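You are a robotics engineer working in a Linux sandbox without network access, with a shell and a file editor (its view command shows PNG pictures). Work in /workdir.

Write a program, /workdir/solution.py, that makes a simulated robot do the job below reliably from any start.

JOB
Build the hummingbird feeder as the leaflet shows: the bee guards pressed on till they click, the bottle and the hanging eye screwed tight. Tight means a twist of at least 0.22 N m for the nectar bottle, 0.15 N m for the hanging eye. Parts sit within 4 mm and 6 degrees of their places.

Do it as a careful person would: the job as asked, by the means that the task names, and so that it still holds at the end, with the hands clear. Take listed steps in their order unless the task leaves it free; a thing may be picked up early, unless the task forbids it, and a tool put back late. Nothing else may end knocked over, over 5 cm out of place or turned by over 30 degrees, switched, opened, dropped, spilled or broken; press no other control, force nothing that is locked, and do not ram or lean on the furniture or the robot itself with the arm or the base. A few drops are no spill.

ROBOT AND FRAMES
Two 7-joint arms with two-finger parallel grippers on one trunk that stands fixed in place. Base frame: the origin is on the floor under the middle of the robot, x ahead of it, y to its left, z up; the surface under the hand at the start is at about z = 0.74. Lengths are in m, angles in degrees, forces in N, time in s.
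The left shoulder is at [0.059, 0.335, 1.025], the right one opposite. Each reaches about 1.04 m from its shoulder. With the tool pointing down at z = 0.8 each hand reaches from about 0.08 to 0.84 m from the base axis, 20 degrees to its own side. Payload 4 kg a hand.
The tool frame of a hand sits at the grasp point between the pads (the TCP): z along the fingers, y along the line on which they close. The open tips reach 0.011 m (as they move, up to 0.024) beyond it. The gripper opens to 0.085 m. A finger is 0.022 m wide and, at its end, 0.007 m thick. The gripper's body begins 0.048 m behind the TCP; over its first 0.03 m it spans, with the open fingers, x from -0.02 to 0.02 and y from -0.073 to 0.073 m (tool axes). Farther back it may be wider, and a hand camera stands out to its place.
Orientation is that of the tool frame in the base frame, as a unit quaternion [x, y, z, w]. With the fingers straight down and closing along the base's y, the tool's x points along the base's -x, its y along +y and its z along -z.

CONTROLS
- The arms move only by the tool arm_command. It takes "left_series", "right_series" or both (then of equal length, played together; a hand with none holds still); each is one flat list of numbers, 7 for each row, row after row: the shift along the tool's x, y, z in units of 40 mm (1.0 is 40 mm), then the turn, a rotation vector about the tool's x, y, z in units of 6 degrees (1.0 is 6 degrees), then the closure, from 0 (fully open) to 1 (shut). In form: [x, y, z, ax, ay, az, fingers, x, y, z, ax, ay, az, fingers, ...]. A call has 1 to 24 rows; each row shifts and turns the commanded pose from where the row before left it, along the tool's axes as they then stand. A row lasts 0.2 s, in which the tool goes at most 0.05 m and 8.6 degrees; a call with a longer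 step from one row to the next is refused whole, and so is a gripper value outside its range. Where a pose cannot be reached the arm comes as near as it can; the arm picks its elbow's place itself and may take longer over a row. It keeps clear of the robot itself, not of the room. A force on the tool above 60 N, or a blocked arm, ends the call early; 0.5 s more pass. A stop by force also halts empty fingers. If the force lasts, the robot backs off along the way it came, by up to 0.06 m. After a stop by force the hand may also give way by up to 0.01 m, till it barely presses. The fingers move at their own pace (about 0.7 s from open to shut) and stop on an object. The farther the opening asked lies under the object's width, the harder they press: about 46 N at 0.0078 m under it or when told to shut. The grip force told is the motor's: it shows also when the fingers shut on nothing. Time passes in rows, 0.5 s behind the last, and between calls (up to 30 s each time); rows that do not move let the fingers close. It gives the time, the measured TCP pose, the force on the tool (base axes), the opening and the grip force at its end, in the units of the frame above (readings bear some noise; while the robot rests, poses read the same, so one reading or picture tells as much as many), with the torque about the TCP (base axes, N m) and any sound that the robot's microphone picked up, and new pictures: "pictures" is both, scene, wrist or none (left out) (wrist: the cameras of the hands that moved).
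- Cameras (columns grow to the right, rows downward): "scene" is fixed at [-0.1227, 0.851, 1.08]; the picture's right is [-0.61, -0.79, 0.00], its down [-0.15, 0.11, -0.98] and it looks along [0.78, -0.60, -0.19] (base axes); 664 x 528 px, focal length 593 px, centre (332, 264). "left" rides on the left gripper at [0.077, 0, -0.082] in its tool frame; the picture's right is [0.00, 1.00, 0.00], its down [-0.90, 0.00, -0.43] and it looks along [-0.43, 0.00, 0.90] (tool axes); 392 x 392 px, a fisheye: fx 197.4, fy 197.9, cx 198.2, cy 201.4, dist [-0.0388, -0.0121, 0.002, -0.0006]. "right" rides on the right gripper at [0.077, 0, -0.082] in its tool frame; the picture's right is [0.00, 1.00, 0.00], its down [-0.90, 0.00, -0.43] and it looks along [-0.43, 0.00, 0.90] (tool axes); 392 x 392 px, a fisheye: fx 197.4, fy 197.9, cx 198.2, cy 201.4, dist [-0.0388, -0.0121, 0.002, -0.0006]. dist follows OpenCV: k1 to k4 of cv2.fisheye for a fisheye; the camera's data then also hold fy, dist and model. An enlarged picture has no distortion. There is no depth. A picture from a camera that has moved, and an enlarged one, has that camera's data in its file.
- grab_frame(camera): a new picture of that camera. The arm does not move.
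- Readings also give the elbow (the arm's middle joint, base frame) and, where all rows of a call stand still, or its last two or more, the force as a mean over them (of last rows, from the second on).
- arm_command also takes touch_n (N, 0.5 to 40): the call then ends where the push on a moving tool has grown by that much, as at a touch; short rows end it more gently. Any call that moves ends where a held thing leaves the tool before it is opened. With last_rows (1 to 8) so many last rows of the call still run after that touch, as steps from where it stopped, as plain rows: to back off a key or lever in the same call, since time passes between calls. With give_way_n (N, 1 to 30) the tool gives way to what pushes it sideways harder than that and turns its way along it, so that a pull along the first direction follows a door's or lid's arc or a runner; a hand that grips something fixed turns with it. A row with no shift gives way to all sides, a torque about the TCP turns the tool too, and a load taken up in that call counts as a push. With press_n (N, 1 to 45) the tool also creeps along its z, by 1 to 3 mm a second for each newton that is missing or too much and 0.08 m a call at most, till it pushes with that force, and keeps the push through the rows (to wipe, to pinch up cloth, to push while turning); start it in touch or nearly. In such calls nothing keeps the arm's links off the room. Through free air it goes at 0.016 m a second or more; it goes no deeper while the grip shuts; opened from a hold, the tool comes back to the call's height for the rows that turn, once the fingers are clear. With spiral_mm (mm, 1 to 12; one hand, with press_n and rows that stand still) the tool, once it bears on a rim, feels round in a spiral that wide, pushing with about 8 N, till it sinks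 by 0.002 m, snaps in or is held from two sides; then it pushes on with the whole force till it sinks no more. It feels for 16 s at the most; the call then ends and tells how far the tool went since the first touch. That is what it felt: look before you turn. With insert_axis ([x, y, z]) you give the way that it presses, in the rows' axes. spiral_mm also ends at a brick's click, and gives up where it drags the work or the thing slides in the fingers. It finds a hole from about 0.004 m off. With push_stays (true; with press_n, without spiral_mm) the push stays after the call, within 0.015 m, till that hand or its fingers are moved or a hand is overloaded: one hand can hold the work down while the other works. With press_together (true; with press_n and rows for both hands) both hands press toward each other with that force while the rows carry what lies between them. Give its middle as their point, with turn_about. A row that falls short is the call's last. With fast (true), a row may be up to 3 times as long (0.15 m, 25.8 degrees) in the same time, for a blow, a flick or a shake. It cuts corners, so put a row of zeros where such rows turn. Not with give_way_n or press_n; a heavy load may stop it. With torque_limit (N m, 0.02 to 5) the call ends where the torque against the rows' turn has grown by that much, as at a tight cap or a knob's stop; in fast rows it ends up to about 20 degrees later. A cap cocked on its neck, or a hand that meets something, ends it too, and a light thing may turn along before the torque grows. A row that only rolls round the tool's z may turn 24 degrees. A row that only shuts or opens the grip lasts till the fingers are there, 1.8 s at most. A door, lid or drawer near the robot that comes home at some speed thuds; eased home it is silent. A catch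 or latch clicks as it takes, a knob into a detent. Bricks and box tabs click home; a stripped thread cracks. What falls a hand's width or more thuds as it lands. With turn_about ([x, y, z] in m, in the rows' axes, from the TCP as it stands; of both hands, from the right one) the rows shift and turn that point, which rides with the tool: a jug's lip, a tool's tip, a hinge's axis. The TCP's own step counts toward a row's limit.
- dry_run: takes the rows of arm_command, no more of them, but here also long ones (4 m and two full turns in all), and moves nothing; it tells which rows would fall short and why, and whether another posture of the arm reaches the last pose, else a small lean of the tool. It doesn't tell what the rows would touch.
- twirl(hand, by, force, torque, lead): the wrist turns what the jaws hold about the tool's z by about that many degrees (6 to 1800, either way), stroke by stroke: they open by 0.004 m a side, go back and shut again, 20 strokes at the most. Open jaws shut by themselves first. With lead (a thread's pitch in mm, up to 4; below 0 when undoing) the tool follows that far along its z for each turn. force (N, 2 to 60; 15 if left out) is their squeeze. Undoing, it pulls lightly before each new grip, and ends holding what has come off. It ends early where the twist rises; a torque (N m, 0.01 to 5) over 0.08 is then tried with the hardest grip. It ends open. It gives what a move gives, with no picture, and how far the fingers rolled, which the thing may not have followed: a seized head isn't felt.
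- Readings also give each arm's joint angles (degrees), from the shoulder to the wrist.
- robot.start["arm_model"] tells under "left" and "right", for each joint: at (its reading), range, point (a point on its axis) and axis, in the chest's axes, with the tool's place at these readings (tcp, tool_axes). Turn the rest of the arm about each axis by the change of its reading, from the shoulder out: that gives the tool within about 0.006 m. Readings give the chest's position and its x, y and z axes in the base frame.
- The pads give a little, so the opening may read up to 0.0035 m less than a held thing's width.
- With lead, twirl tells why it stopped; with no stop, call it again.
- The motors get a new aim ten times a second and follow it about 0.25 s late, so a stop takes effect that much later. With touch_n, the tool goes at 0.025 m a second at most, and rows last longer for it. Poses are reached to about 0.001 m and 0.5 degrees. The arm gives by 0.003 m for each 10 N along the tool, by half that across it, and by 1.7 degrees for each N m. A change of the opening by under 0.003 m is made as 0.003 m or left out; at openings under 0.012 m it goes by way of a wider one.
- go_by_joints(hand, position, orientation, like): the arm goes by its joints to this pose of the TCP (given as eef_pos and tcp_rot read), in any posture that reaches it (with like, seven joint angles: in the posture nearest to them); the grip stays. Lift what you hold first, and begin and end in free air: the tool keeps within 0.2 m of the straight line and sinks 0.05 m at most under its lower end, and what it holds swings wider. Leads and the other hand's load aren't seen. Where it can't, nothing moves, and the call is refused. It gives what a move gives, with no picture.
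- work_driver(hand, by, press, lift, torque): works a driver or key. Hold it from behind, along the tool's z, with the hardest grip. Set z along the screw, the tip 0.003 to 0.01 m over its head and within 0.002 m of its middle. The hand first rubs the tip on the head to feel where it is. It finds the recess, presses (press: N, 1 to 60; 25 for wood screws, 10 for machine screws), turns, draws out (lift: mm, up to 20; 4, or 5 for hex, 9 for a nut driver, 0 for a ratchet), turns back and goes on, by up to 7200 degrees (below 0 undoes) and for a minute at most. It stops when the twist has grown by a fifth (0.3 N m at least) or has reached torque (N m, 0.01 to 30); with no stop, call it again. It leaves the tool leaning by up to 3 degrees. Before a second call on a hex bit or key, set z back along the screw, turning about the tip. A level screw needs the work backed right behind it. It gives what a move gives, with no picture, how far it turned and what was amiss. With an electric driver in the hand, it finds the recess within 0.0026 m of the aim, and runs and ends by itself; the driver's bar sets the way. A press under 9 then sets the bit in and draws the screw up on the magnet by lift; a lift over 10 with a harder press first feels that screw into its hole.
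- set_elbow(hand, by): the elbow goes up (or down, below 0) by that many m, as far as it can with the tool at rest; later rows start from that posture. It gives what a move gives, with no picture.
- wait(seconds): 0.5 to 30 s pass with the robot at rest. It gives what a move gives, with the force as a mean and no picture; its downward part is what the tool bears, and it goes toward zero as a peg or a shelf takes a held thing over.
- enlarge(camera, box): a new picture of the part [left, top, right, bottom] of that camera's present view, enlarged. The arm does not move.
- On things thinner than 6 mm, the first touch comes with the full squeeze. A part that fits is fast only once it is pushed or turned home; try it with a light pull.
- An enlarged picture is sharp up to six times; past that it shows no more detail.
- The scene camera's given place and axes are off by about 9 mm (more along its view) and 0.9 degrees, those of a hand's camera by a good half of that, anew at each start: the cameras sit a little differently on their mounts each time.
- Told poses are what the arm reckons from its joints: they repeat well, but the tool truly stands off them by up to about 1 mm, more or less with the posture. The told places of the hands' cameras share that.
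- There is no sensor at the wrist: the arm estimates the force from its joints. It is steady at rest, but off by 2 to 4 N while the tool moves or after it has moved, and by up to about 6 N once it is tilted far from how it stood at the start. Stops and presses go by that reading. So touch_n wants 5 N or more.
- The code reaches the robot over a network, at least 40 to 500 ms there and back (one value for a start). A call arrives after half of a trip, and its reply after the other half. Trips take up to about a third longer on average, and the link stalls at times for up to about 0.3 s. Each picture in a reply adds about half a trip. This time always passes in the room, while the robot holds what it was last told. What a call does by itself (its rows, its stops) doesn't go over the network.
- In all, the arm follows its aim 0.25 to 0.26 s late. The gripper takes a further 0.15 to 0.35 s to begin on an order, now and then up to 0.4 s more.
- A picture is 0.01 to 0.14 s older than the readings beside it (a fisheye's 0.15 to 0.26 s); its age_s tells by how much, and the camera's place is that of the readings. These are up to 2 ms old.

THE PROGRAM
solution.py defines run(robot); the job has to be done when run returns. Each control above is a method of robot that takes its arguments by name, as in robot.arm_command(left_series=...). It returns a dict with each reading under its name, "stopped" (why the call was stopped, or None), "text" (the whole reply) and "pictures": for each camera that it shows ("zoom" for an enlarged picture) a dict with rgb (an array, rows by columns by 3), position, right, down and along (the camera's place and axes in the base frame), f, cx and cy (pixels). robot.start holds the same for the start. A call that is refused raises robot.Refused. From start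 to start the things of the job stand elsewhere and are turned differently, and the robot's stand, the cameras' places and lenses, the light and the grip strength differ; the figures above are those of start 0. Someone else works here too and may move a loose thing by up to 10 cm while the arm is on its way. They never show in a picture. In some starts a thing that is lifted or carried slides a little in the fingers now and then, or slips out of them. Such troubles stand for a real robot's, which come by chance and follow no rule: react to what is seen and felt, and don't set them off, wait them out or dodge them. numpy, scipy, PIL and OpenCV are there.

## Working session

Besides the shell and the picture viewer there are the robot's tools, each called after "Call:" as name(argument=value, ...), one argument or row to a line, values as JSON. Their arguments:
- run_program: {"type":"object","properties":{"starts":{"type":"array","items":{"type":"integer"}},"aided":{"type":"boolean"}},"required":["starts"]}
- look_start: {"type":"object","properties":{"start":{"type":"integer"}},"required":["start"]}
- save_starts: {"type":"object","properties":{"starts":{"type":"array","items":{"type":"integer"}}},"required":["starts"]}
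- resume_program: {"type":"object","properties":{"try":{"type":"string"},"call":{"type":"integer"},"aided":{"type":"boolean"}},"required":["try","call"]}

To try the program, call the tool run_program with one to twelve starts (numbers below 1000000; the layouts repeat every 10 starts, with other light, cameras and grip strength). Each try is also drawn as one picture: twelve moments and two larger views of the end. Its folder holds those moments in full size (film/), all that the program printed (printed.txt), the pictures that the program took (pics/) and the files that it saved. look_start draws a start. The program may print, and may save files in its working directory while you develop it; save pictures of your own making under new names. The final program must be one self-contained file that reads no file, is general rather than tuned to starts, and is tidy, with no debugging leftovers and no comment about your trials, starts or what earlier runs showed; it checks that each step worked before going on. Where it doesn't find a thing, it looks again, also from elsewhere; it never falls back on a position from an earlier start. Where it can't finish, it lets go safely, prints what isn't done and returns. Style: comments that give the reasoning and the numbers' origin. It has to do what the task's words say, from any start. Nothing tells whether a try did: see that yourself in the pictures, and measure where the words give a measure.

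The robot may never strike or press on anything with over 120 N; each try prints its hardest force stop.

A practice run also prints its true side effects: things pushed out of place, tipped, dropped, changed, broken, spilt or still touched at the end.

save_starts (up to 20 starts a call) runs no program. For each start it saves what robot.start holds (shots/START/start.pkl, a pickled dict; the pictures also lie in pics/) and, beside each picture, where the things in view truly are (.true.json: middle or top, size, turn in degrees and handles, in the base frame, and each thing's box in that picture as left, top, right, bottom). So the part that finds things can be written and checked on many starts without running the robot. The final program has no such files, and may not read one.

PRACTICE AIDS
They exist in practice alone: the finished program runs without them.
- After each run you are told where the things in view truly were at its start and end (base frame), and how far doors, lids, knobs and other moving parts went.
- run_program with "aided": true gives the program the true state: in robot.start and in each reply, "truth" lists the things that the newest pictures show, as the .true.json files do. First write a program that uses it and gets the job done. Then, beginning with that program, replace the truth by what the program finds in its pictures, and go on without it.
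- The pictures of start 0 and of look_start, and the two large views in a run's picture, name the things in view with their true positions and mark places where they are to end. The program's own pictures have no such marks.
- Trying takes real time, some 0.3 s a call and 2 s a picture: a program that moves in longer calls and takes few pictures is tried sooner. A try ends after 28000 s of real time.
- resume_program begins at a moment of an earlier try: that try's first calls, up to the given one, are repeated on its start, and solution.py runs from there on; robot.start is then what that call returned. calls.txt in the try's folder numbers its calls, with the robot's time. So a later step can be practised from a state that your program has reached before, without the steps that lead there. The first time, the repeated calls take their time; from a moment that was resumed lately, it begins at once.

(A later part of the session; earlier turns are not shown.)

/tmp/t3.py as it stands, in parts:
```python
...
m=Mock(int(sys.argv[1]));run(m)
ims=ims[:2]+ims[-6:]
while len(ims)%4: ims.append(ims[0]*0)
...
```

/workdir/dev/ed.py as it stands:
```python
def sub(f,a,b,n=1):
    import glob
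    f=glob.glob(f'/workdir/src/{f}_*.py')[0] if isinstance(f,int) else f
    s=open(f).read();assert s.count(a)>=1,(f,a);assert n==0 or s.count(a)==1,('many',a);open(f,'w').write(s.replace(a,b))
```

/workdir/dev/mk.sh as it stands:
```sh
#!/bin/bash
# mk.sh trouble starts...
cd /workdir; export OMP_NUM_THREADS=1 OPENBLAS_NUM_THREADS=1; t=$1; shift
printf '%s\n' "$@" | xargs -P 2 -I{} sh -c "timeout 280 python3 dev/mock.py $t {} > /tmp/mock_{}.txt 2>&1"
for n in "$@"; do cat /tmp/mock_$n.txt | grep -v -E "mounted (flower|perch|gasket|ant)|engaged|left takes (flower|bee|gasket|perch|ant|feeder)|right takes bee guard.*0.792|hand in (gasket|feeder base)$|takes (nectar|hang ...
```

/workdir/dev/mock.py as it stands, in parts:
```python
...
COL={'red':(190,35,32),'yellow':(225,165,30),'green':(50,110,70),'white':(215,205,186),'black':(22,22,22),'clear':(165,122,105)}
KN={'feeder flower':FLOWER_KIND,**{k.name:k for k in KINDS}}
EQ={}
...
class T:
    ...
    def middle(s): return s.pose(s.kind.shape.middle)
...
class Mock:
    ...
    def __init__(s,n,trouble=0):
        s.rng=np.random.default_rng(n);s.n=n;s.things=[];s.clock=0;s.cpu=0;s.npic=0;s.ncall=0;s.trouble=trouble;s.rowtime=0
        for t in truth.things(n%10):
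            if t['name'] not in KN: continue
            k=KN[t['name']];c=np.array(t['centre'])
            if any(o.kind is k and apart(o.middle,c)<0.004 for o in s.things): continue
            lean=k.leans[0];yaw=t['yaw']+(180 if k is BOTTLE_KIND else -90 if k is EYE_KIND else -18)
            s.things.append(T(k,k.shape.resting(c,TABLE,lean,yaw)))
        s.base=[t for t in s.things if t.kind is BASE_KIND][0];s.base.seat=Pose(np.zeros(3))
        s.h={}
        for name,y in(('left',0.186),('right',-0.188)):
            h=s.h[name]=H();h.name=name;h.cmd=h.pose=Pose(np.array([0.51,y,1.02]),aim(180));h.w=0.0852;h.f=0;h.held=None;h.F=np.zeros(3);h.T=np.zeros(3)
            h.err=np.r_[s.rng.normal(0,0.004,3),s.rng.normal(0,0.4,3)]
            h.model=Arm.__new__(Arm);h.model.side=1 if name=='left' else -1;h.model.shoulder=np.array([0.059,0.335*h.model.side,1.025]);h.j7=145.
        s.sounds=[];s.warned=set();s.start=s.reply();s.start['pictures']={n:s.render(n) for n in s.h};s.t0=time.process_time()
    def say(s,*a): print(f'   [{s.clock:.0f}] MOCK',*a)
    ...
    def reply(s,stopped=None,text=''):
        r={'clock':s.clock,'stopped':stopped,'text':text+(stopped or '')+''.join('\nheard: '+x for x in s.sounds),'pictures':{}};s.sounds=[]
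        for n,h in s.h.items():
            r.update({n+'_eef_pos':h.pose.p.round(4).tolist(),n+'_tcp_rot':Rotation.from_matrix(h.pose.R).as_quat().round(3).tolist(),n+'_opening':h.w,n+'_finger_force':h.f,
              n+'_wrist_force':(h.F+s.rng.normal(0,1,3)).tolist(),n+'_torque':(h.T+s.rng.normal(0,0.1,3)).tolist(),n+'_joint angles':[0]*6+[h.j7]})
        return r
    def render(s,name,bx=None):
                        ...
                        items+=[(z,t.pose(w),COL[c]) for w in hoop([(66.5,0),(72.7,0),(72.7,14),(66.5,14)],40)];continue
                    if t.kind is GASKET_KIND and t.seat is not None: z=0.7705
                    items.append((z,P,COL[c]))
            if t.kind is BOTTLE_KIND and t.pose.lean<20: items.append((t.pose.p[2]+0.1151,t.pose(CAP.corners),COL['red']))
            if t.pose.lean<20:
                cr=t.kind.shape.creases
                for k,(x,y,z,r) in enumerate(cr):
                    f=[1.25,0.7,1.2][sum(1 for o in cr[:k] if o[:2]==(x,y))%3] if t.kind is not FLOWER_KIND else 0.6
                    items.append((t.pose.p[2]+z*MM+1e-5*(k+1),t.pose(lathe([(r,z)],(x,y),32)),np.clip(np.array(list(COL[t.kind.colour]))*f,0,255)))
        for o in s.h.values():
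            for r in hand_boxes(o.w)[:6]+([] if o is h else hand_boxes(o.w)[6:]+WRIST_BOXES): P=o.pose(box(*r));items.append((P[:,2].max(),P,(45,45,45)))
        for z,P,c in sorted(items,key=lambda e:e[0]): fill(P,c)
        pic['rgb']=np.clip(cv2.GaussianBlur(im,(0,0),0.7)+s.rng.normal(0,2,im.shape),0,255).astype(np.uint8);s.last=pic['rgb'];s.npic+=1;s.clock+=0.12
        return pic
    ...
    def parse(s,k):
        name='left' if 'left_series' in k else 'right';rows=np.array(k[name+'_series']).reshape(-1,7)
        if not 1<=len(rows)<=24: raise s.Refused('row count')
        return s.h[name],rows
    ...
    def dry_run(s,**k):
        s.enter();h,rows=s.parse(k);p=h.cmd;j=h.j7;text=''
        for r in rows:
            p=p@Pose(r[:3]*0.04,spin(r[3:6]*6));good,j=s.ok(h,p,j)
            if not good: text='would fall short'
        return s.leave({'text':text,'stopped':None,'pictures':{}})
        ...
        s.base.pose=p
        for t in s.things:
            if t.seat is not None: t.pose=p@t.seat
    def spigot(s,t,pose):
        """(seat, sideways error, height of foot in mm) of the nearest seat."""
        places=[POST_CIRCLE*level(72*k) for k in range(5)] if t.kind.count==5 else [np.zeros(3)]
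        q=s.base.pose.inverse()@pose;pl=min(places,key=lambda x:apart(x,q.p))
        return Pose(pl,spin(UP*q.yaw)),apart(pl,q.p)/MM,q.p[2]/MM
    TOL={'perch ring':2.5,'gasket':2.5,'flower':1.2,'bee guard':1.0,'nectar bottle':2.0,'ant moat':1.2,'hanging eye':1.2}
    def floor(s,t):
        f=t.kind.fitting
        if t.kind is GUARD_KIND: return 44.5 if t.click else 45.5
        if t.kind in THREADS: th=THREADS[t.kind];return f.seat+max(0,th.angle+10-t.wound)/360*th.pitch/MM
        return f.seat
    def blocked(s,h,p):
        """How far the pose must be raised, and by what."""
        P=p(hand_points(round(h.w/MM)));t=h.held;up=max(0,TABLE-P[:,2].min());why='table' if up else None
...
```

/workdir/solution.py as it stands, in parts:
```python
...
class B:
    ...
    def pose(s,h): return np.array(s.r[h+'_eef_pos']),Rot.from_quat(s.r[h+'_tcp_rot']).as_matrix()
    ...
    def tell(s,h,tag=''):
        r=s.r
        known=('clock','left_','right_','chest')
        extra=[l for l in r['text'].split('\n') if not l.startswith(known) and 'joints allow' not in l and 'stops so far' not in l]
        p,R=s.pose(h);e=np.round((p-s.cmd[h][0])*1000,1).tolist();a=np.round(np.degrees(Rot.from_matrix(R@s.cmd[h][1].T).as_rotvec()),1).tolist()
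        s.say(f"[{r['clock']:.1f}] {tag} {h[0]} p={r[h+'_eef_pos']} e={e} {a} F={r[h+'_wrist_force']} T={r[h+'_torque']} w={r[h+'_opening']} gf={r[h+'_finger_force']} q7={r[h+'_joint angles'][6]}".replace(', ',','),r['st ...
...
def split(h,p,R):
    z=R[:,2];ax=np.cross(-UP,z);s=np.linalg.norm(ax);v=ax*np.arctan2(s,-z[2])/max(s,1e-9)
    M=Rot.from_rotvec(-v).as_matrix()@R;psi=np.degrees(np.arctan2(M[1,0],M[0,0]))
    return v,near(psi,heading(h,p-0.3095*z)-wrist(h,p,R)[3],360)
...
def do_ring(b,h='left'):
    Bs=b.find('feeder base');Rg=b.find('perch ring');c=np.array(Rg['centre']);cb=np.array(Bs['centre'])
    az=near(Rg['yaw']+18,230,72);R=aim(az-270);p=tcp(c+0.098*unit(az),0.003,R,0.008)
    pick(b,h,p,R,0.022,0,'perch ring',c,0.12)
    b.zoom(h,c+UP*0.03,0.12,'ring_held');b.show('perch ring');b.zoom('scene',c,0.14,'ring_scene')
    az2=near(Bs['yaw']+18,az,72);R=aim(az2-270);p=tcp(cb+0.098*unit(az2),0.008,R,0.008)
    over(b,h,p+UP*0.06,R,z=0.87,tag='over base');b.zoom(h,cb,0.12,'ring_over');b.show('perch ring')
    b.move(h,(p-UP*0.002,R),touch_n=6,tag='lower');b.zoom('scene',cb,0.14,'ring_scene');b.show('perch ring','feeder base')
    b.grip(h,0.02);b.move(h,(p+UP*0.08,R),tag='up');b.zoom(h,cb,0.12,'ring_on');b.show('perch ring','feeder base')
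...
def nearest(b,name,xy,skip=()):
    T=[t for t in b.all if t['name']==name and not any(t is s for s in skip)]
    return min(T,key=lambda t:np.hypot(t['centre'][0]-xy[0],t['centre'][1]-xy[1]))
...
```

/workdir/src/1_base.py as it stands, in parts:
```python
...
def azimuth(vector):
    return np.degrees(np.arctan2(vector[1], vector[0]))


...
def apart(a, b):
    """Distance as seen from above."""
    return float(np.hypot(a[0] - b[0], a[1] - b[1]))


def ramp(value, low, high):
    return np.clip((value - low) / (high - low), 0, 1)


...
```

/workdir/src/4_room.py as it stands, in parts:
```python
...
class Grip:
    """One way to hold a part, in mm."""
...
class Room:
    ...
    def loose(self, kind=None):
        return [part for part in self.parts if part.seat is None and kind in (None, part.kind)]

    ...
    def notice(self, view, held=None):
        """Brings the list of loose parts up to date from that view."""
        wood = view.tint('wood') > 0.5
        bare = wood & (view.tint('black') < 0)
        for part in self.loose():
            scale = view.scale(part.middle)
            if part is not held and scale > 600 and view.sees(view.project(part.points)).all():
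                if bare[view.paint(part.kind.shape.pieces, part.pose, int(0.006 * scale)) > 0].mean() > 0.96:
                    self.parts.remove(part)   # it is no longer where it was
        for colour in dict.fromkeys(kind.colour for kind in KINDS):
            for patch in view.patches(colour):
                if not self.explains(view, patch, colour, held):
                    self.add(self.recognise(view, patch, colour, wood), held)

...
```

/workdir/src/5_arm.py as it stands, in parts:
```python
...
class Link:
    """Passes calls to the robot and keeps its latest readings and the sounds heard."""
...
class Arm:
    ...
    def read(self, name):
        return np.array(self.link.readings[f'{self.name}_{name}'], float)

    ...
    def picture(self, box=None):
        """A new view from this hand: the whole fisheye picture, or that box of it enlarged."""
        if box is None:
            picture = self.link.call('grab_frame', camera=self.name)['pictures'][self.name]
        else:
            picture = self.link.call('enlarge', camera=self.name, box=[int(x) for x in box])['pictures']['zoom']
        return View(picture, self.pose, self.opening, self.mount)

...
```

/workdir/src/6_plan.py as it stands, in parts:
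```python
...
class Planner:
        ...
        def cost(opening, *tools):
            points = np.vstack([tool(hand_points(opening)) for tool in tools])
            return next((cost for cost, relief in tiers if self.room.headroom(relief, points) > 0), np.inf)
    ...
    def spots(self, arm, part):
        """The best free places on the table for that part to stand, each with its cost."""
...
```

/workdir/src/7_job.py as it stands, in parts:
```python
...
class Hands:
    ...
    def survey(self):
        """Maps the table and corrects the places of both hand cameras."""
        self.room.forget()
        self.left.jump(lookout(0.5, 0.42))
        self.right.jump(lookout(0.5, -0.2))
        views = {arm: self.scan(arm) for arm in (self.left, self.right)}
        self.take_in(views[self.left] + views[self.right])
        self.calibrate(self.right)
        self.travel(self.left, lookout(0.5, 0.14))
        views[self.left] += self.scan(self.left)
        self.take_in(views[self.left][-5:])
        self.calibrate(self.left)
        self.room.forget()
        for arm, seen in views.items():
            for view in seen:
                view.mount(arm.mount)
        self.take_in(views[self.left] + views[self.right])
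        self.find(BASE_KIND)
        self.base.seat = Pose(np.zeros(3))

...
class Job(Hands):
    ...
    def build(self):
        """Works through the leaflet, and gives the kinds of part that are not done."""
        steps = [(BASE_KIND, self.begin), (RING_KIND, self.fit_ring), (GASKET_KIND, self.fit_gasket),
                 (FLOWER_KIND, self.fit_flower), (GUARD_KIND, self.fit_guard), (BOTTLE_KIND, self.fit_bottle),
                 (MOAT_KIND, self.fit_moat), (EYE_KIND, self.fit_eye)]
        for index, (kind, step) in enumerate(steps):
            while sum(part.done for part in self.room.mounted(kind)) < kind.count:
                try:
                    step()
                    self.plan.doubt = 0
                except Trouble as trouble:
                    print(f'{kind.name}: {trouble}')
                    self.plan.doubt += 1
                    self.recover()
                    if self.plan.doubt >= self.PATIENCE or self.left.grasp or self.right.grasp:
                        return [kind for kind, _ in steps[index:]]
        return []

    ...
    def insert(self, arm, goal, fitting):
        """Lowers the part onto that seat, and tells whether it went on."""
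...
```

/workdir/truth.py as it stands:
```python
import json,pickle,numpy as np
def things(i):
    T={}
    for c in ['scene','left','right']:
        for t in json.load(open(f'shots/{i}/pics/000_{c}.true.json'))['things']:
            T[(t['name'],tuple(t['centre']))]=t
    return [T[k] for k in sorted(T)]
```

```bash
cd /workdir; python3 - <<'EOF'
import sys;sys.path.insert(0,'/workdir/dev')
from ed import sub
sub(6,"""        return sorted(zip(cost[good], places[good]), key=lambda entry: entry[0])[:16]
""","""        spots = []
        for entry in sorted(zip(cost[good], places[good]), key=lambda entry: entry[0]):
            if len(spots) < 16 and all(apart(entry[1], place) > 0.045 for _, place in spots):
                spots.append(entry)
        return spots
""")
sub(6,"ramp(from_arm, 0.6, 0.85) +","np.maximum(from_arm - 0.62, 0) / 0.1 +")
EOF
export OMP_NUM_THREADS=1 OPENBLAS_NUM_THREADS=1; python3 dev/t_plan.py eye 0 100 > /tmp/a.txt & python3 dev/t_plan.py bottle 0 200 > /tmp/b.txt; wait;  grep -E "FAIL|\|.*\|.*\|.*\||b-?2" /tmp/a.txt /tmp/b.txt | cut -c1-170; grep -c "|.*|.*|" /tmp/a.txt /tmp/b.txt
```

```text
/tmp/a.txt:32 [0.87 0.31] az-118: | l t20 b-22 c12.3 (1.0s) -> [0.6  0.49] 105 az114 | l t57 b0 c1.4 (1.0s) -> [0.6  0.49] 0 az100 | l t0 b0 c0.8 (0.0s)
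/tmp/a.txt:41 [0.81 0.22] az126: | l t0 b22 c12.8 (0.8s) -> [0.6 0.6] 105 az126 | l t57 b0 c1.5 (0.9s) -> [0.6  0.57] 0 az-60 | l t0 b0 c1.0 (0.0s)
/tmp/a.txt:43 [0.82 0.04] az81: | l t45 b22 c12.2 (0.9s) -> [ 0.56 -0.03] 105 az126 | l t57 b0 c1.1 (0.3s) -> [0.6  0.04] 0 az40 | l t0 b0 c0.4 (0.0s)
/tmp/a.txt:49 [0.73 0.09] az5: | l t57 b22 c12.8 (0.4s) -> [ 0.56 -0.05] 105 az-66 | r t57 b0 c1.9 (0.7s) -> [ 0.56 -0.08] 0 az120 | l t0 b0 c1.2 (0.0s)
/tmp/a.txt:70 [0.87 0.15] az165: | l t35 b-22 c12.4 (0.6s) -> [0.56 0.01] 105 az134 | l t57 b0 c1.5 (0.6s) -> [0.56 0.01] 0 az40 | l t0 b0 c0.9 (0.0s)
/tmp/a.txt:84 [ 0.83 -0.22] az-95: | r t20 b-22 c12.4 (0.8s) -> [ 0.6  -0.03] 105 az-66 | r t57 b0 c1.8 (0.7s) -> [ 0.6  -0.03] 0 az-40 | l t0 b0 c1.3 (0.0s)
/tmp/a.txt:97 [ 0.87 -0.25] az-91: | r t0 b-22 c12.9 (0.4s) -> [ 0.6  -0.03] 105 az-66 | r t57 b0 c1.8 (0.4s) -> [ 0.6  -0.03] 0 az-40 | l t0 b0 c0.9 (0.0s)
/tmp/b.txt:0 [0.85 0.05] az-97: | r t45 b-20 c7.2 (0.2s) -> [ 0.6  -0.03] 0 az-60 | l t0 b0 c0.8 (0.0s)
/tmp/b.txt:16 [ 0.82 -0.35] az-71: | r t0 b20 c8.2 (0.2s) -> [ 0.56 -0.08] 0 az40 | l t0 b0 c1.0 (0.0s)
/tmp/b.txt:27 [ 0.8  -0.37] az72: | r t0 b-20 c7.3 (0.3s) -> [ 0.6  -0.03] 0 az100 | l t0 b0 c0.8 (0.0s)
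/tmp/b.txt:32 [0.87 0.31] az-118: | l t45 b-20 c6.6 (0.1s) -> [0.62 0.43] 0 az-100 | l t0 b0 c0.5 (0.0s)
/tmp/b.txt:43 [0.82 0.04] az81: | l t45 b20 c7.4 (0.2s) -> [0.6  0.51] 0 az120 | l t0 b0 c0.4 (0.0s)
/tmp/b.txt:44 [ 0.87 -0.26] az-51: | r t35 b20 c13.5 (0.1s) -> [ 0.6  -0.03] 90 az120 | l t45 b0 c1.3 (0.3s) -> [0.6  0.46] 0 az-80 | l t0 b0 c0.4 (0.0s)
/tmp/b.txt:45 [ 0.81 -0.02] az-79: | r t45 b-20 c7.4 (0.3s) -> [ 0.6  -0.03] 0 az-60 | l t0 b0 c0.9 (0.0s)
/tmp/b.txt:56 [0.77 0.01] az85: | l t45 b20 c7.1 (0.3s) -> [0.6  0.51] 0 az120 | l t0 b0 c0.4 (0.0s)
/tmp/b.txt:82 [ 0.87 -0.09] az-22: | r t35 b20 c13.4 (0.1s) -> [0.6  0.09] 90 az60 | l t-15 b0 c2.0 (0.3s) -> [0.6  0.54] 0 az60 | l t0 b0 c0.8 (0.0s)
/tmp/b.txt:84 [ 0.83 -0.22] az-95: | r t45 b-20 c8.2 (0.3s) -> [0.53 0.07] 0 az100 | l t0 b0 c0.8 (0.0s)
/tmp/b.txt:97 [ 0.87 -0.25] az-91: | r t-15 b20 c9.4 (0.1s) -> [0.6  0.04] 0 az40 | l t0 b0 c0.5 (0.0s)
/tmp/b.txt:100 [0.85 0.11] az68: | l t0 b-20 c8.1 (0.3s) -> [0.6  0.51] 0 az80 | l t0 b0 c0.6 (0.0s)
/tmp/b.txt:111 [ 0.87 -0.2 ] az71: | r t35 b-20 c14.2 (0.1s) -> [ 0.6  -0.03] 90 az120 | l t45 b0 c1.3 (0.3s) -> [0.6  0.46] 0 az-80 | l t0 b0 c0.4 (0.0s)
/tmp/b.txt:129 [0.84 0.17] az-75: | l t0 b20 c7.8 (0.4s) -> [0.6  0.49] 0 az40 | l t0 b0 c0.4 (0.0s)
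/tmp/b.txt:132 [0.86 0.31] az105: | l t45 b20 c6.7 (0.1s) -> [0.6  0.51] 0 az120 | l t0 b0 c0.8 (0.0s)
/tmp/b.txt:134 [ 0.79 -0.17] az-73: | r t20 b-20 c8.0 (0.2s) -> [ 0.53 -0.12] 0 az80 | l t0 b0 c1.0 (0.0s)
/tmp/b.txt:135 [ 0.87 -0.22] az66: | r t35 b-20 c12.2 (0.2s) -> [ 0.53 -0.03] 90 az40 | l t45 b0 c2.0 (0.3s) -> [0.6  0.49] 0 az100 | l t0 b0 c0.4 (0.0s)
/tmp/b.txt:182 [ 0.87 -0.32] az95: | r t20 b20 c8.3 (0.2s) -> [ 0.56 -0.08] 0 az120 | l t0 b0 c1.0 (0.0s)
/tmp/b.txt:198 [ 0.84 -0.05] az65: | r t35 b-20 c12.2 (0.2s) -> [0.53 0.07] 90 az60 | l t-15 b0 c1.9 (0.5s) -> [0.6  0.51] 0 az60 | l t0 b0 c0.8 (0.0s)
/tmp/a.txt:58
/tmp/b.txt:42
```

```bash
cd /workdir; export OMP_NUM_THREADS=1 OPENBLAS_NUM_THREADS=1; sed -i 's/ims=ims\[:2\]+ims\[-6:\]/ims=ims[:8]/' /tmp/t3.py; python3 /tmp/t3.py 9 | grep -v MOCK & dev/mk.sh 0 1 ; wait
```

```text
=== start 1
   [80] MOCK left puts gasket [0.535 0.095 0.743] fall 0.0 lean 0
   [434] MOCK right takes nectar bottle w=57.6 shift=0.1 [0.843 0.014 0.769] tilt 40 j7 67
   [442] MOCK right puts nectar bottle [ 0.535 -0.115  0.769] fall -0.4 lean 90
   [460] MOCK left takes nectar bottle w=57.6 shift=0.1 [ 0.535 -0.115  0.769] tilt 57 j7 -22
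   [471] MOCK left puts nectar bottle [0.595 0.515 0.813] fall -0.0 lean 0
ant moat: it has slid in the fingers
   [611] MOCK left puts ant moat [0.595 0.455 0.75 ] fall -0.0 lean 0
   [652] MOCK left takes hanging eye w=29.1 shift=0.2 [0.611 0.003 0.747] tilt 45 j7 26
   [660] MOCK left puts hanging eye [ 0.565 -0.025  0.747] fall -0.0 lean 105
   [679] MOCK right takes hanging eye w=29.4 shift=0.0 [ 0.565 -0.025  0.747] tilt 57 j7 135
   [691] MOCK right puts hanging eye [0.565 0.005 0.761] fall 0.0 lean 0
The feeder is built.
=== 1: clock 845 cpu 25 calls 600 pics 145 real 45; mounted 16 clicks 5 tight [np.float64(0.48), np.float64(0.57)]
nectar bottle s0.93 n182 d[-0.  -0.1  0. ]
nectar bottle s1.00 n180 d[-0.1 -0.   0. ]
ant moat s0.28 n490 d[-0.1 -0.   0. ]
ant moat: it has slid in the fingers
ant moat s0.26 n490 d[0.1 0.1 0. ]
ant moat: it has slid in the fingers
ant moat s0.27 n497 d[-0.  0.  0.]
ant moat: it has slid in the fingers
ant moat s0.37 n491 d[0. 0. 0.]
ant moat s0.71 n41 d[-0.   0.2  0. ]
hanging eye s0.86 n121 d[-0.1  0.2  0. ]
hanging eye s0.72 n47 d[-0.  -0.2  0. ]
The feeder is built.
```

View /tmp/m1.png

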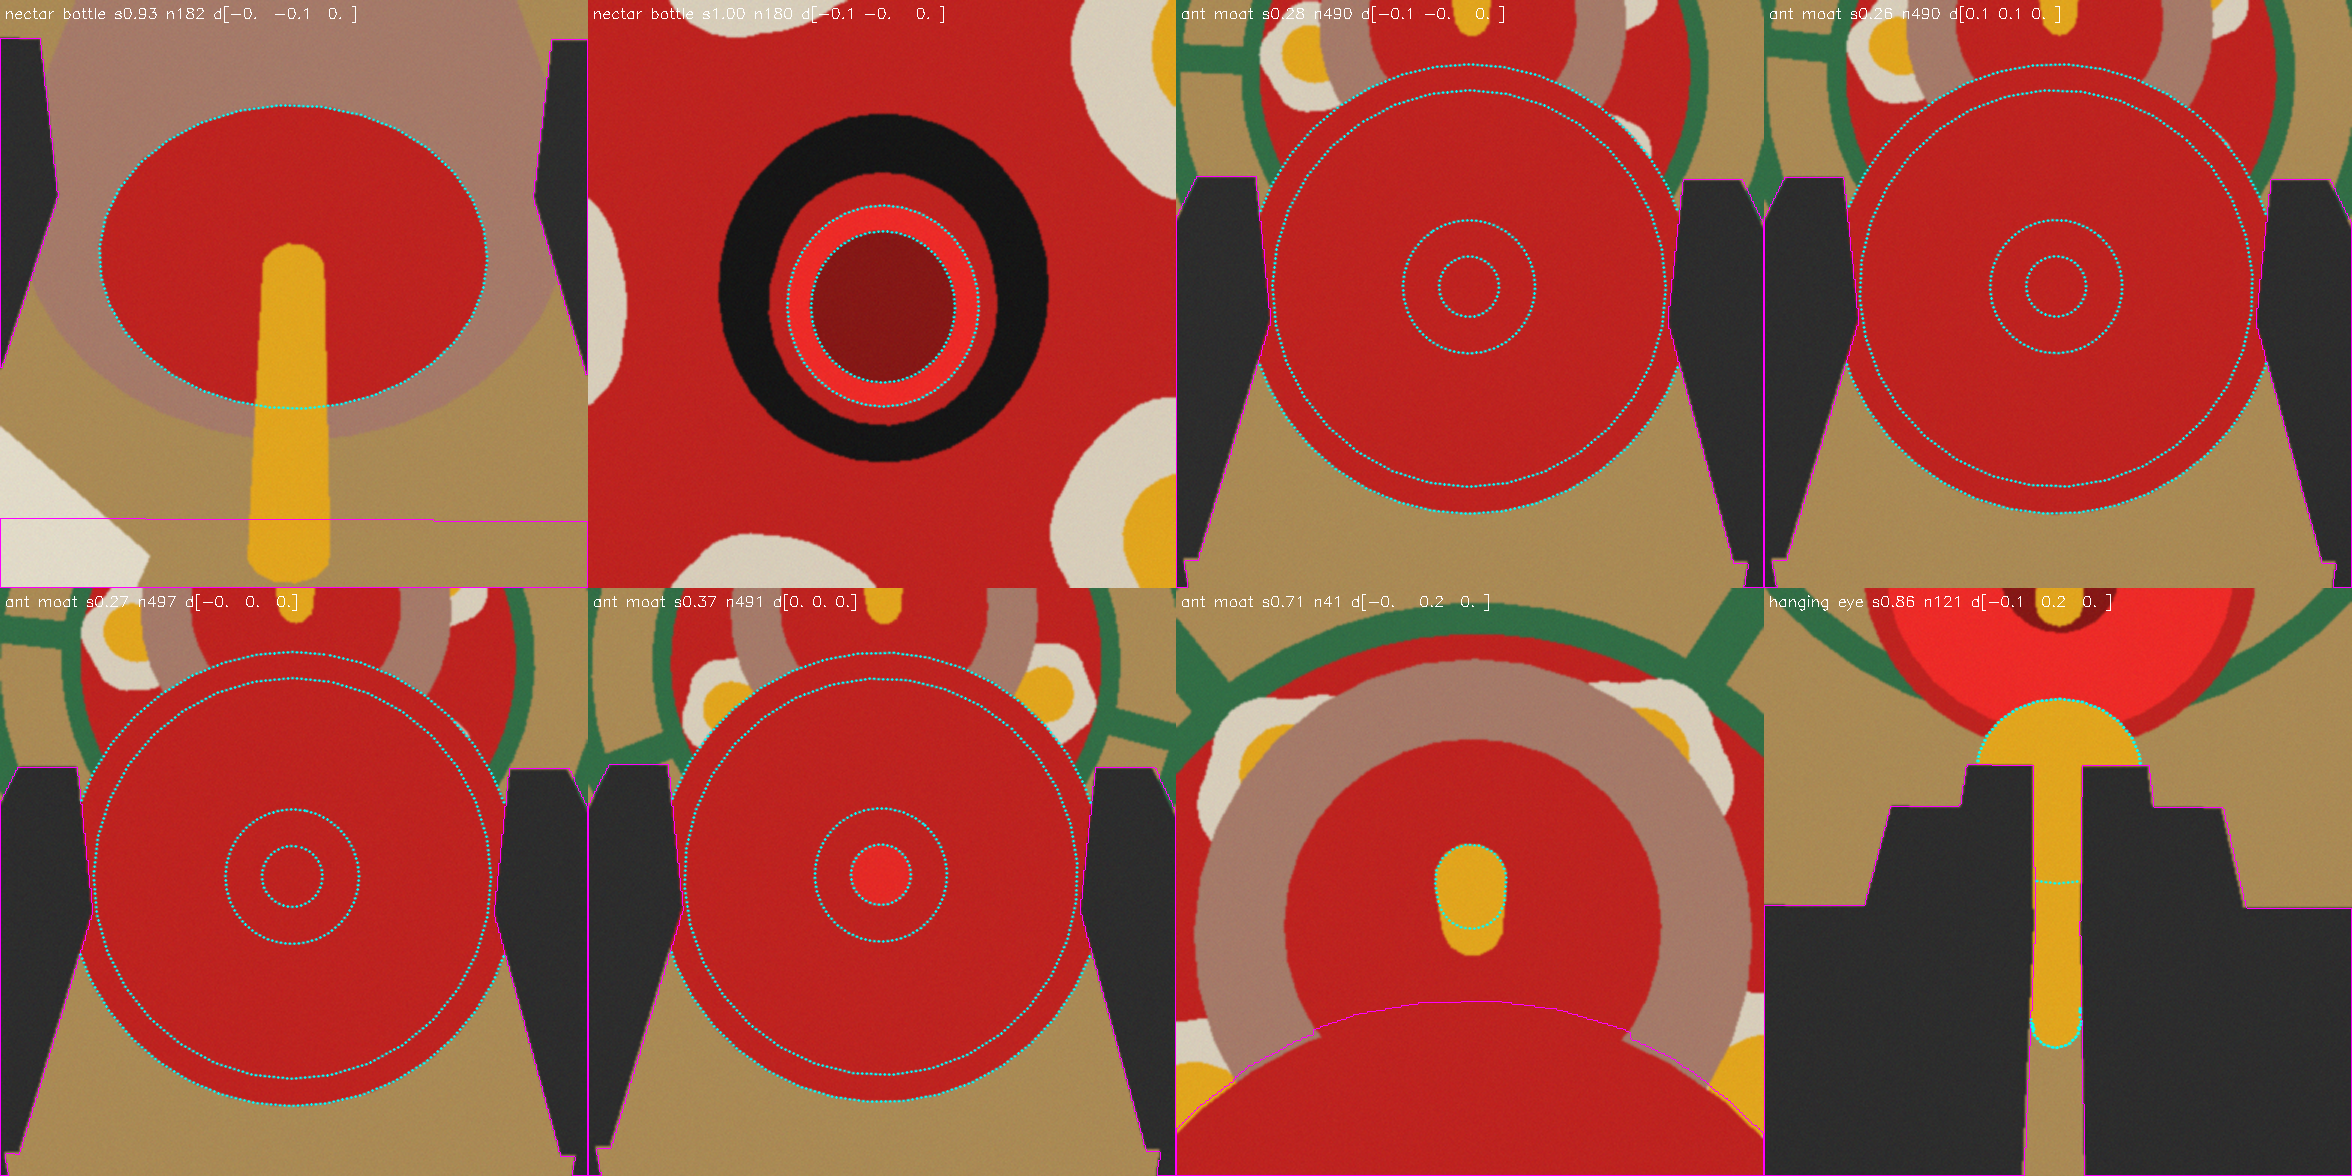

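```bash
cd /workdir; sed -i 's/t.pose.p\[2\]+z\*MM+1e-5\*(k+1)/t.pose.p[2]+z*MM+1e-3+1e-5*(k+1)/' dev/mock.py; python3 - <<'EOF'
import sys;sys.path.insert(0,'/workdir/dev')
from ed import sub
sub(4,"Grip(80, 10, 58, 74, 0, banks=(20, -20))","Grip(80, 9, 58, 74, 0, banks=(0, 20, -20))")
sub(6,"cost = (0.15 * rank + abs(bank) / 4 + arm.strain","cost = (0.15 * rank + grips.index(grip) + abs(bank) / 5 + arm.strain")
sub(6,"(tilt, bank, k % 2))","(tilt, bank, k % 2, grip))")
EOF
cat > dev/suffix.py <<'EOF'


# ======================= development logging (not part of the final program)
import sys as _sys, pickle as _pickle, traceback as _tb, time as _time
_LOG = open('log.txt', 'w')
_REC = open('fits.pkl', 'wb')
_S = dict(n=0, truth=[], clock=0, cpu=_time.process_time())
def _say(*a): print(*a, file=_LOG, flush=True)
def _chain(skip=2):
    names = [f.name for f in _tb.extract_stack()[:-skip]]
    names = names[names.index('build') + 1:] if 'build' in names else names[-3:]
    return '>'.join(n for n in names if n not in ('play', 'call', '_call', '<listcomp>', '_fit', 'picture', '_wrapped'))
def _f(x, k=1, d=1): return ','.join(f'{v * k:.{d}f}' for v in np.ravel(x))
_ocall = Link.call
def _call(self, control, **a):
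    cpu = _time.process_time() - _S['cpu']
    try:
        r = _ocall(self, control, **a)
    except Trouble as e:
        _say('REFUSED', _chain(), e); raise
    _S['n'] += 1
    if r.get('truth'): _S['truth'] = r['truth']
    slow = f' cpu={cpu:.1f}' if cpu > 1 else ''
    if 'clock' in r:
        h = a.get('hand') or ('left' if 'left_series' in a else 'right'); o = 'left' if h == 'right' else 'right'
        _S['clock'] = r['clock']
        extra = [l[:110] for l in r['text'].split('\n') if not l.startswith(('clock', 'left_', 'right_', 'chest')) and 'joints allow' not in l and 'stops so far' not in l and 'as much as was asked' not in l]
        R = Rotation.from_quat(r[h + '_tcp_rot']).as_matrix()
        other = f" | oF={_f(r[o + '_wrist_force'])} oT={_f(r[o + '_torque'], 1, 2)} ow={r[o + '_opening'] * 1e3:.1f}" if r[o + '_finger_force'] > 4 else ''
        _say(f"#{_S['n']} [{r['clock']:.0f}] {_chain()} {h[0]} n={len(a.get(h + '_series', [])) // 7} p={_f(r[h + '_eef_pos'], 1e3)} yaw={azimuth(R[:, 0]):.0f} tilt={np.degrees(np.arctan2(R[2, 0], -R[2, 2])):.1f} F={_f(r[h + '_wrist_force'])} T={_f(r[h + '_torque'], 1, 2)} w={r[h + '_opening'] * 1e3:.1f} gf={r[h + '_finger_force']:.0f} q={_f(r[h + '_joint angles'], 1, 0)}{other}{slow}",
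             'TOUCH' if r['stopped'] and 'as much as' in r['stopped'] else '', extra or '')
    elif control == 'dry_run':
        if 'fall short' in r['text']: _say(f"#{_S['n']} {_chain()} DRY {r['text'][:260]!r}")
    elif slow: _say(f"#{_S['n']} {_chain()} {control}{slow}")
    for p in r.get('pictures', {}).values():
        p['n'] = _S['n']; p['truth'] = r.get('truth')
    _S['cpu'] = _time.process_time()
    return r
Link.call = _call
_NAMES = {id(v): k for k, v in list(globals().items()) if isinstance(v, Shape)}
_TRUE = {'BASE': 'feeder base', 'POSTS': 'feeder base', 'NECK': 'feeder base', 'STUD': 'nectar bottle', 'RING': 'perch ring', 'GASKET': 'gasket', 'FLOWER': 'feeder flower', 'GUARD': 'bee guard', 'CAP': 'nectar bottle', 'BOTTLE': 'nectar bottle', 'MOAT': 'ant moat', 'EYE': 'hanging eye'}
def _near(name, point, truth):
    T = [t for t in truth or [] if t['name'] == name]
    return min(T, key=lambda t: apart(t['centre'], point)) if T else None
_ofit = fit
def _fit(view, shape, guess, reach, *a, **k):
    f = _ofit(view, shape, guess, reach, *a, **k)
    ch = _chain()
    name = _NAMES[id(shape)]
    _pickle.dump(dict(n=view.picture.get('n'), chain=ch, shape=name, guess=(guess.p, guess.R), pose=(f.pose.p, f.pose.R), reach=reach, args=a, kw=k, support=f.support, seen=f.seen,
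                      tool=(view.tool.p, view.tool.R), opening=view.opening, eye=view.eye, axes=view.axes, hidden=np.packbits(view.hidden > 0) if 'recognise' not in ch else None, truth=view.picture.get('truth') if 'recognise' not in ch else None), _REC)
    if 'recognise' not in ch:
        _REC.flush()
        c = f.pose(shape.middle); t = _near(_TRUE.get(name), c, view.picture.get('truth'))
        tr = f" TRUE d={_f(c - t['centre'], 1e3)} z={t['centre'][2]} tilt={t['tilt']} dyaw={nearest(f.pose.yaw - t['yaw'] + 18, 0, 72):.0f}" if t else ''
        _say(f"   fit@{view.picture.get('n')} {ch.split('>')[-1]} {name} s={f.support:.2f} n={f.seen} c={_f(c, 1e3)} lean={f.pose.lean:.0f} yaw={f.pose.yaw:.1f} moved={_f(f.pose.p - guess.p, 1e3)}{' fish' if view.lens is not None else ''}{tr}")
    return f
fit = _fit
def _wrap(cls, name, after):
    old = getattr(cls, name)
    def _wrapped(self, *a, **k):
        r = old(self, *a, **k); after(self, r, *a); return r
    setattr(cls, name, _wrapped)
def _parts(room): return ' '.join(f"{p.kind.name.split()[-1][:3]}({_f(p.middle[:2], 1e3, 0)}{'' if p.pose.lean < 20 else '/%.0f' % p.pose.lean}{'' if p.floor < TABLE + 0.005 else '^'})" for p in room.loose())
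_wrap(Hands, 'calibrate', lambda s, r, arm: _say('   MOUNT', arm.name, _f(arm.mount * [1e3, 1e3, 1e3, 1, 1, 1], 1, 2)))
_wrap(Hands, 'survey', lambda s, r: _say('   PARTS', len(s.room.parts), _parts(s.room)))
_wrap(Hands, 'recover', lambda s, r: _say('   PARTS', len(s.room.parts), _parts(s.room)))
_wrap(Planner, 'choose', lambda s, g, *a: g and _say(f"   plan {g.arm.name[0]} {g.part.kind.name} at {_f(g.part.middle, 1e3, 0)} style={g.style[:3]} side={g.tool.yaw:.0f} cost={g.cost:.2f} -> {'seat' if g.seat else 'table'} {_f(g.goal.p, 1e3, 0) if g.goal else ''}"))
_oprint = print
def print(*a, **k):
    _oprint(*a, **k)
    if 'file' not in k: _oprint(f"!!! [{_S['clock']:.0f}]", *a, file=_LOG, flush=True)
def _state(job):
    P = lambda x: None if x is None else (x.p, x.R)
    return dict(parts=[(p.kind.name, P(p.pose), p.sharpness, P(p.seat), p.wound, p.done) for p in job.room.parts], wood=np.packbits(job.room.wood), paper=np.packbits(job.room.paper),
                arms={a.name: (a.mount, a.asked, P(a.goal)) for a in (job.left, job.right)})
def _step(name):
    old = getattr(Job, name)
    def step(self):
        _say(f"=== {name} after call {_S['n']} at {_S['clock']:.0f} s")
        _pickle.dump(_state(self), open(f"state_{_S['n']:04d}_{name}.pkl", 'wb'))
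        return old(self)
    step.__name__ = name
    setattr(Job, name, step)
for _n in ('fit_ring', 'fit_gasket', 'fit_flower', 'fit_guard', 'fit_bottle', 'fit_moat', 'fit_eye'): _step(_n)
_orun = run
def run(robot):
    try:
        _orun(robot)
    except Exception:
        _say(_tb.format_exc()); raise
    finally:
        _REC.flush()
EOF
cat > dev/build.sh <<'EOF'
#!/bin/bash
cd /workdir; cat src/[1-7]_*.py > solution.py; [ "$1" != final ] && cat dev/suffix.py $2 >> solution.py; python3 -m py_compile solution.py && wc -l solution.py
EOF
chmod +x dev/build.sh; dev/build.sh; cat > /tmp/t5.py <<'EOF'
import sys,os;sys.path.insert(0,'/workdir/dev')
from mock import *
m=Mock(int(sys.argv[1]));os.makedirs('/tmp/w',exist_ok=True);os.chdir('/tmp/w');G={'__name__':'sol'};sys.modules['sol']=type(sys)('sol');exec(compile(open('/workdir/solution.py').read(),'solution.py','exec'),G);G['run'](m)
EOF
export OMP_NUM_THREADS=1 OPENBLAS_NUM_THREADS=1; python3 /tmp/t5.py 1 | tail -12; sed -n 60,90p /tmp/w/log.txt | cut -c1-220; du -sh /tmp/w
```

```text
1943 solution.py
   [479] MOCK left takes nectar bottle w=57.6 shift=0.0 [0.595 0.515 0.812] tilt 0 j7 -41
   [490] MOCK engaged nectar bottle off 0.56
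   [548] MOCK right takes bee guard w=14.7 shift=0.3 [0.608 0.194 0.792] tilt 70 j7 -17
   [581] MOCK left takes ant moat w=53.1 shift=0.0 [ 0.703 -0.202  0.75 ] tilt 36 j7 15
   [596] MOCK mounted ant moat off 0.25 z 151.0 yaw 8.1
   [608] MOCK left takes hanging eye w=29.1 shift=0.2 [0.611 0.003 0.747] tilt 45 j7 27
   [616] MOCK left puts hanging eye [ 0.565 -0.025  0.747] fall 0.0 lean 105
   [635] MOCK right takes hanging eye w=29.4 shift=0.0 [ 0.565 -0.025  0.747] tilt 57 j7 135
   [647] MOCK right puts hanging eye [0.565 0.005 0.762] fall 0.0 lean 0
   [664] MOCK left takes hanging eye w=5.1 shift=0.2 [0.565 0.005 0.761] tilt 0 j7 -64
   [675] MOCK engaged hanging eye off 0.64
The feeder is built.
=== fit_ring after call 49 at 62 s
   plan l gasket at 590,118,743 style=(0, 0, 0) side=0 cost=1.25 -> table 535,95,740
#51 [71] step>fit_ring>make_room>relocate>take>travel>go>glide l n=10 p=589.8,131.8,825.8 yaw=-0 tilt=0.0 F=3.6,-0.2,-0.4 T=-0.07,-0.05,-0.17 w=20.0 gf=0 q=0,0,0,0,0,0,-21  ['']
   fit@53 identify GASKET s=1.00 n=315 c=590.0,118.0,743.0 lean=0 yaw=0.0 moved=0.3,0.0,0.0
   plan l gasket at 590,118,743 style=(0, 0, 0) side=0 cost=0.85 -> table 535,95,740
#54 [75] step>fit_ring>make_room>relocate>take>close>feel l n=13 p=590.0,131.9,765.8 yaw=-0 tilt=0.0 F=-0.2,0.7,0.2 T=0.17,-0.06,0.01 w=20.0 gf=0 q=0,0,0,0,0,0,-21  ['']
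#55 [77] step>fit_ring>make_room>relocate>take>close>grip l n=1 p=590.0,131.9,765.8 yaw=-0 tilt=0.0 F=0.3,0.1,-0.2 T=-0.05,-0.07,-0.04 w=11.4 gf=35 q=0,0,0,0,0,0,-21  ['']
#57 [79] step>fit_ring>make_room>relocate>set_down>travel>go>glide l n=6 p=535.0,109.0,780.8 yaw=-0 tilt=0.0 F=-0.6,1.3,2.0 T=0.10,0.01,0.07 w=11.4 gf=35 q=0,0,0,0,0,0,-25  ['']
#58 [81] step>fit_ring>make_room>relocate>set_down>feel l n=5 p=535.1,108.9,765.8 yaw=-0 tilt=0.0 F=-1.2,0.2,1.7 T=-0.02,0.19,0.15 w=11.4 gf=35 q=0,0,0,0,0,0,-25  ["the commanded pose now lies on the row's line"]
#59 [82] step>fit_ring>make_room>relocate>set_down>let_go>relax l n=1 p=535.1,108.9,765.8 yaw=-0 tilt=0.0 F=-0.7,0.7,0.2 T=-0.03,-0.01,0.10 w=11.4 gf=35 q=0,0,0,0,0,0,-25  ['']
#60 [83] step>fit_ring>make_room>relocate>set_down>let_go>grip l n=1 p=535.1,108.9,765.8 yaw=-0 tilt=0.0 F=0.5,0.5,-0.9 T=0.18,-0.12,0.06 w=20.0 gf=0 q=0,0,0,0,0,0,-25  ['']
#61 [84] step>fit_ring>make_room>relocate>set_down>let_go>glide l n=2 p=535.1,108.9,805.8 yaw=-0 tilt=0.0 F=-0.1,-1.2,1.0 T=-0.07,0.17,0.04 w=20.0 gf=0 q=0,0,0,0,0,0,-25  ['']
   plan l perch ring at 686,497,747 style=(0, 0, 0) side=41 cost=0.65 -> seat 626,237,748
#63 [88] step>fit_ring>put_on>fetch>take>travel>go>glide l n=14 p=622.4,570.4,827.6 yaw=41 tilt=0.0 F=0.8,0.1,-0.6 T=-0.19,0.01,-0.04 w=22.0 gf=0 q=0,0,0,0,0,0,-18  ['']
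   fit@65 identify RING s=0.99 n=334 c=686.8,497.1,747.0 lean=0 yaw=23.2 moved=-0.0,0.0,0.0 fish
   plan l perch ring at 687,497,747 style=(0, 0, 0) side=41 cost=0.25 -> seat 626,237,748
#66 [93] step>fit_ring>put_on>fetch>take>close>feel l n=13 p=622.5,570.8,767.5 yaw=41 tilt=0.0 F=-0.1,2.1,-0.3 T=0.10,0.02,0.10 w=22.0 gf=0 q=0,0,0,0,0,0,-18  ['']
#67 [94] step>fit_ring>put_on>fetch>take>close>grip l n=1 p=622.5,570.8,767.5 yaw=41 tilt=0.0 F=-1.5,-0.0,0.1 T=-0.16,0.05,-0.14 w=7.8 gf=35 q=0,0,0,0,0,0,-18  ['']
#69 [97] step>fit_ring>put_on>line_up>travel>go>glide l n=10 p=629.2,335.0,829.5 yaw=-2 tilt=0.0 F=2.5,-0.8,-0.1 T=-0.01,-0.00,0.22 w=7.8 gf=35 q=0,0,0,0,0,0,2  ['']
   fit@70 locate BASE s=0.92 n=131 c=626.1,237.2,767.0 lean=0 yaw=-19.9 moved=0.1,0.0,0.0 fish
   fit@71 line_up RING s=0.97 n=309 c=626.2,237.8,808.9 lean=0 yaw=-19.6 moved=0.1,0.5,-0.1 fish
   fit@72 line_up POSTS s=0.78 n=50 c=626.1,237.3,792.0 lean=0 yaw=-19.9 moved=0.0,0.1,0.0 fish
#73 [100] step>fit_ring>put_on>insert>glide l n=4 p=629.4,334.6,802.0 yaw=-2 tilt=0.3 F=-0.0,0.4,0.5 T=0.08,-0.08,0.12 w=7.8 gf=35 q=0,0,0,0,0,0,2  ['']
#74 [101] step>fit_ring>put_on>insert>glide l n=2 p=629.4,334.6,800.0 yaw=-2 tilt=0.3 F=0.8,-2.3,0.8 T=-0.21,0.23,-0.03 w=7.8 gf=35 q=0,0,0,0,0,0,2  ['']
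#75 [103] step>fit_ring>put_on>insert>glide l n=2 p=629.3,334.6,798.5 yaw=-2 tilt=0.3 F=-0.5,0.8,-0.2 T=0.09,0.18,0.26 w=7.8 gf=35 q=0,0,0,0,0,0,2  ['']
#76 [105] step>fit_ring>put_on>insert>feel l n=8 p=629.4,334.6,775.0 yaw=-2 tilt=0.3 F=0.4,1.5,3.7 T=-0.05,-0.11,0.06 w=7.8 gf=35 q=0,0,0,0,0,0,2  ["the commanded pose now lies on the row's line"]
#77 [106] step>fit_ring>let_go>relax l n=1 p=629.5,334.6,775.0 yaw=-2 tilt=0.3 F=0.1,-1.3,-0.0 T=0.02,0.01,-0.03 w=7.8 gf=35 q=0,0,0,0,0,0,2  ['']
#78 [107] step>fit_ring>let_go>grip l n=1 p=629.5,334.6,775.0 yaw=-2 tilt=0.3 F=1.3,0.8,-0.8 T=0.16,0.07,-0.01 w=20.0 gf=0 q=0,0,0,0,0,0,2  ['']
#79 [108] step>fit_ring>let_go>glide l n=2 p=629.4,334.6,815.0 yaw=-2 tilt=0.3 F=-1.0,-0.5,-1.2 T=0.05,0.16,0.04 w=20.0 gf=0 q=0,0,0,0,0,0,2  ['']
#81 [111] step>fit_ring>travel>go>glide l n=6 p=593.4,242.9,879.5 yaw=-10 tilt=25.0 F=-0.6,-0.5,1.7 T=0.14,-0.02,-0.05 w=20.0 gf=0 q=0,0,0,0,0,0,0  ['']
   fit@82 locate RING s=1.00 n=558 c=625.8,237.0,755.0 lean=0 yaw=-20.0 moved=-0.3,-0.2,0.0
3.2M	/tmp/w
```

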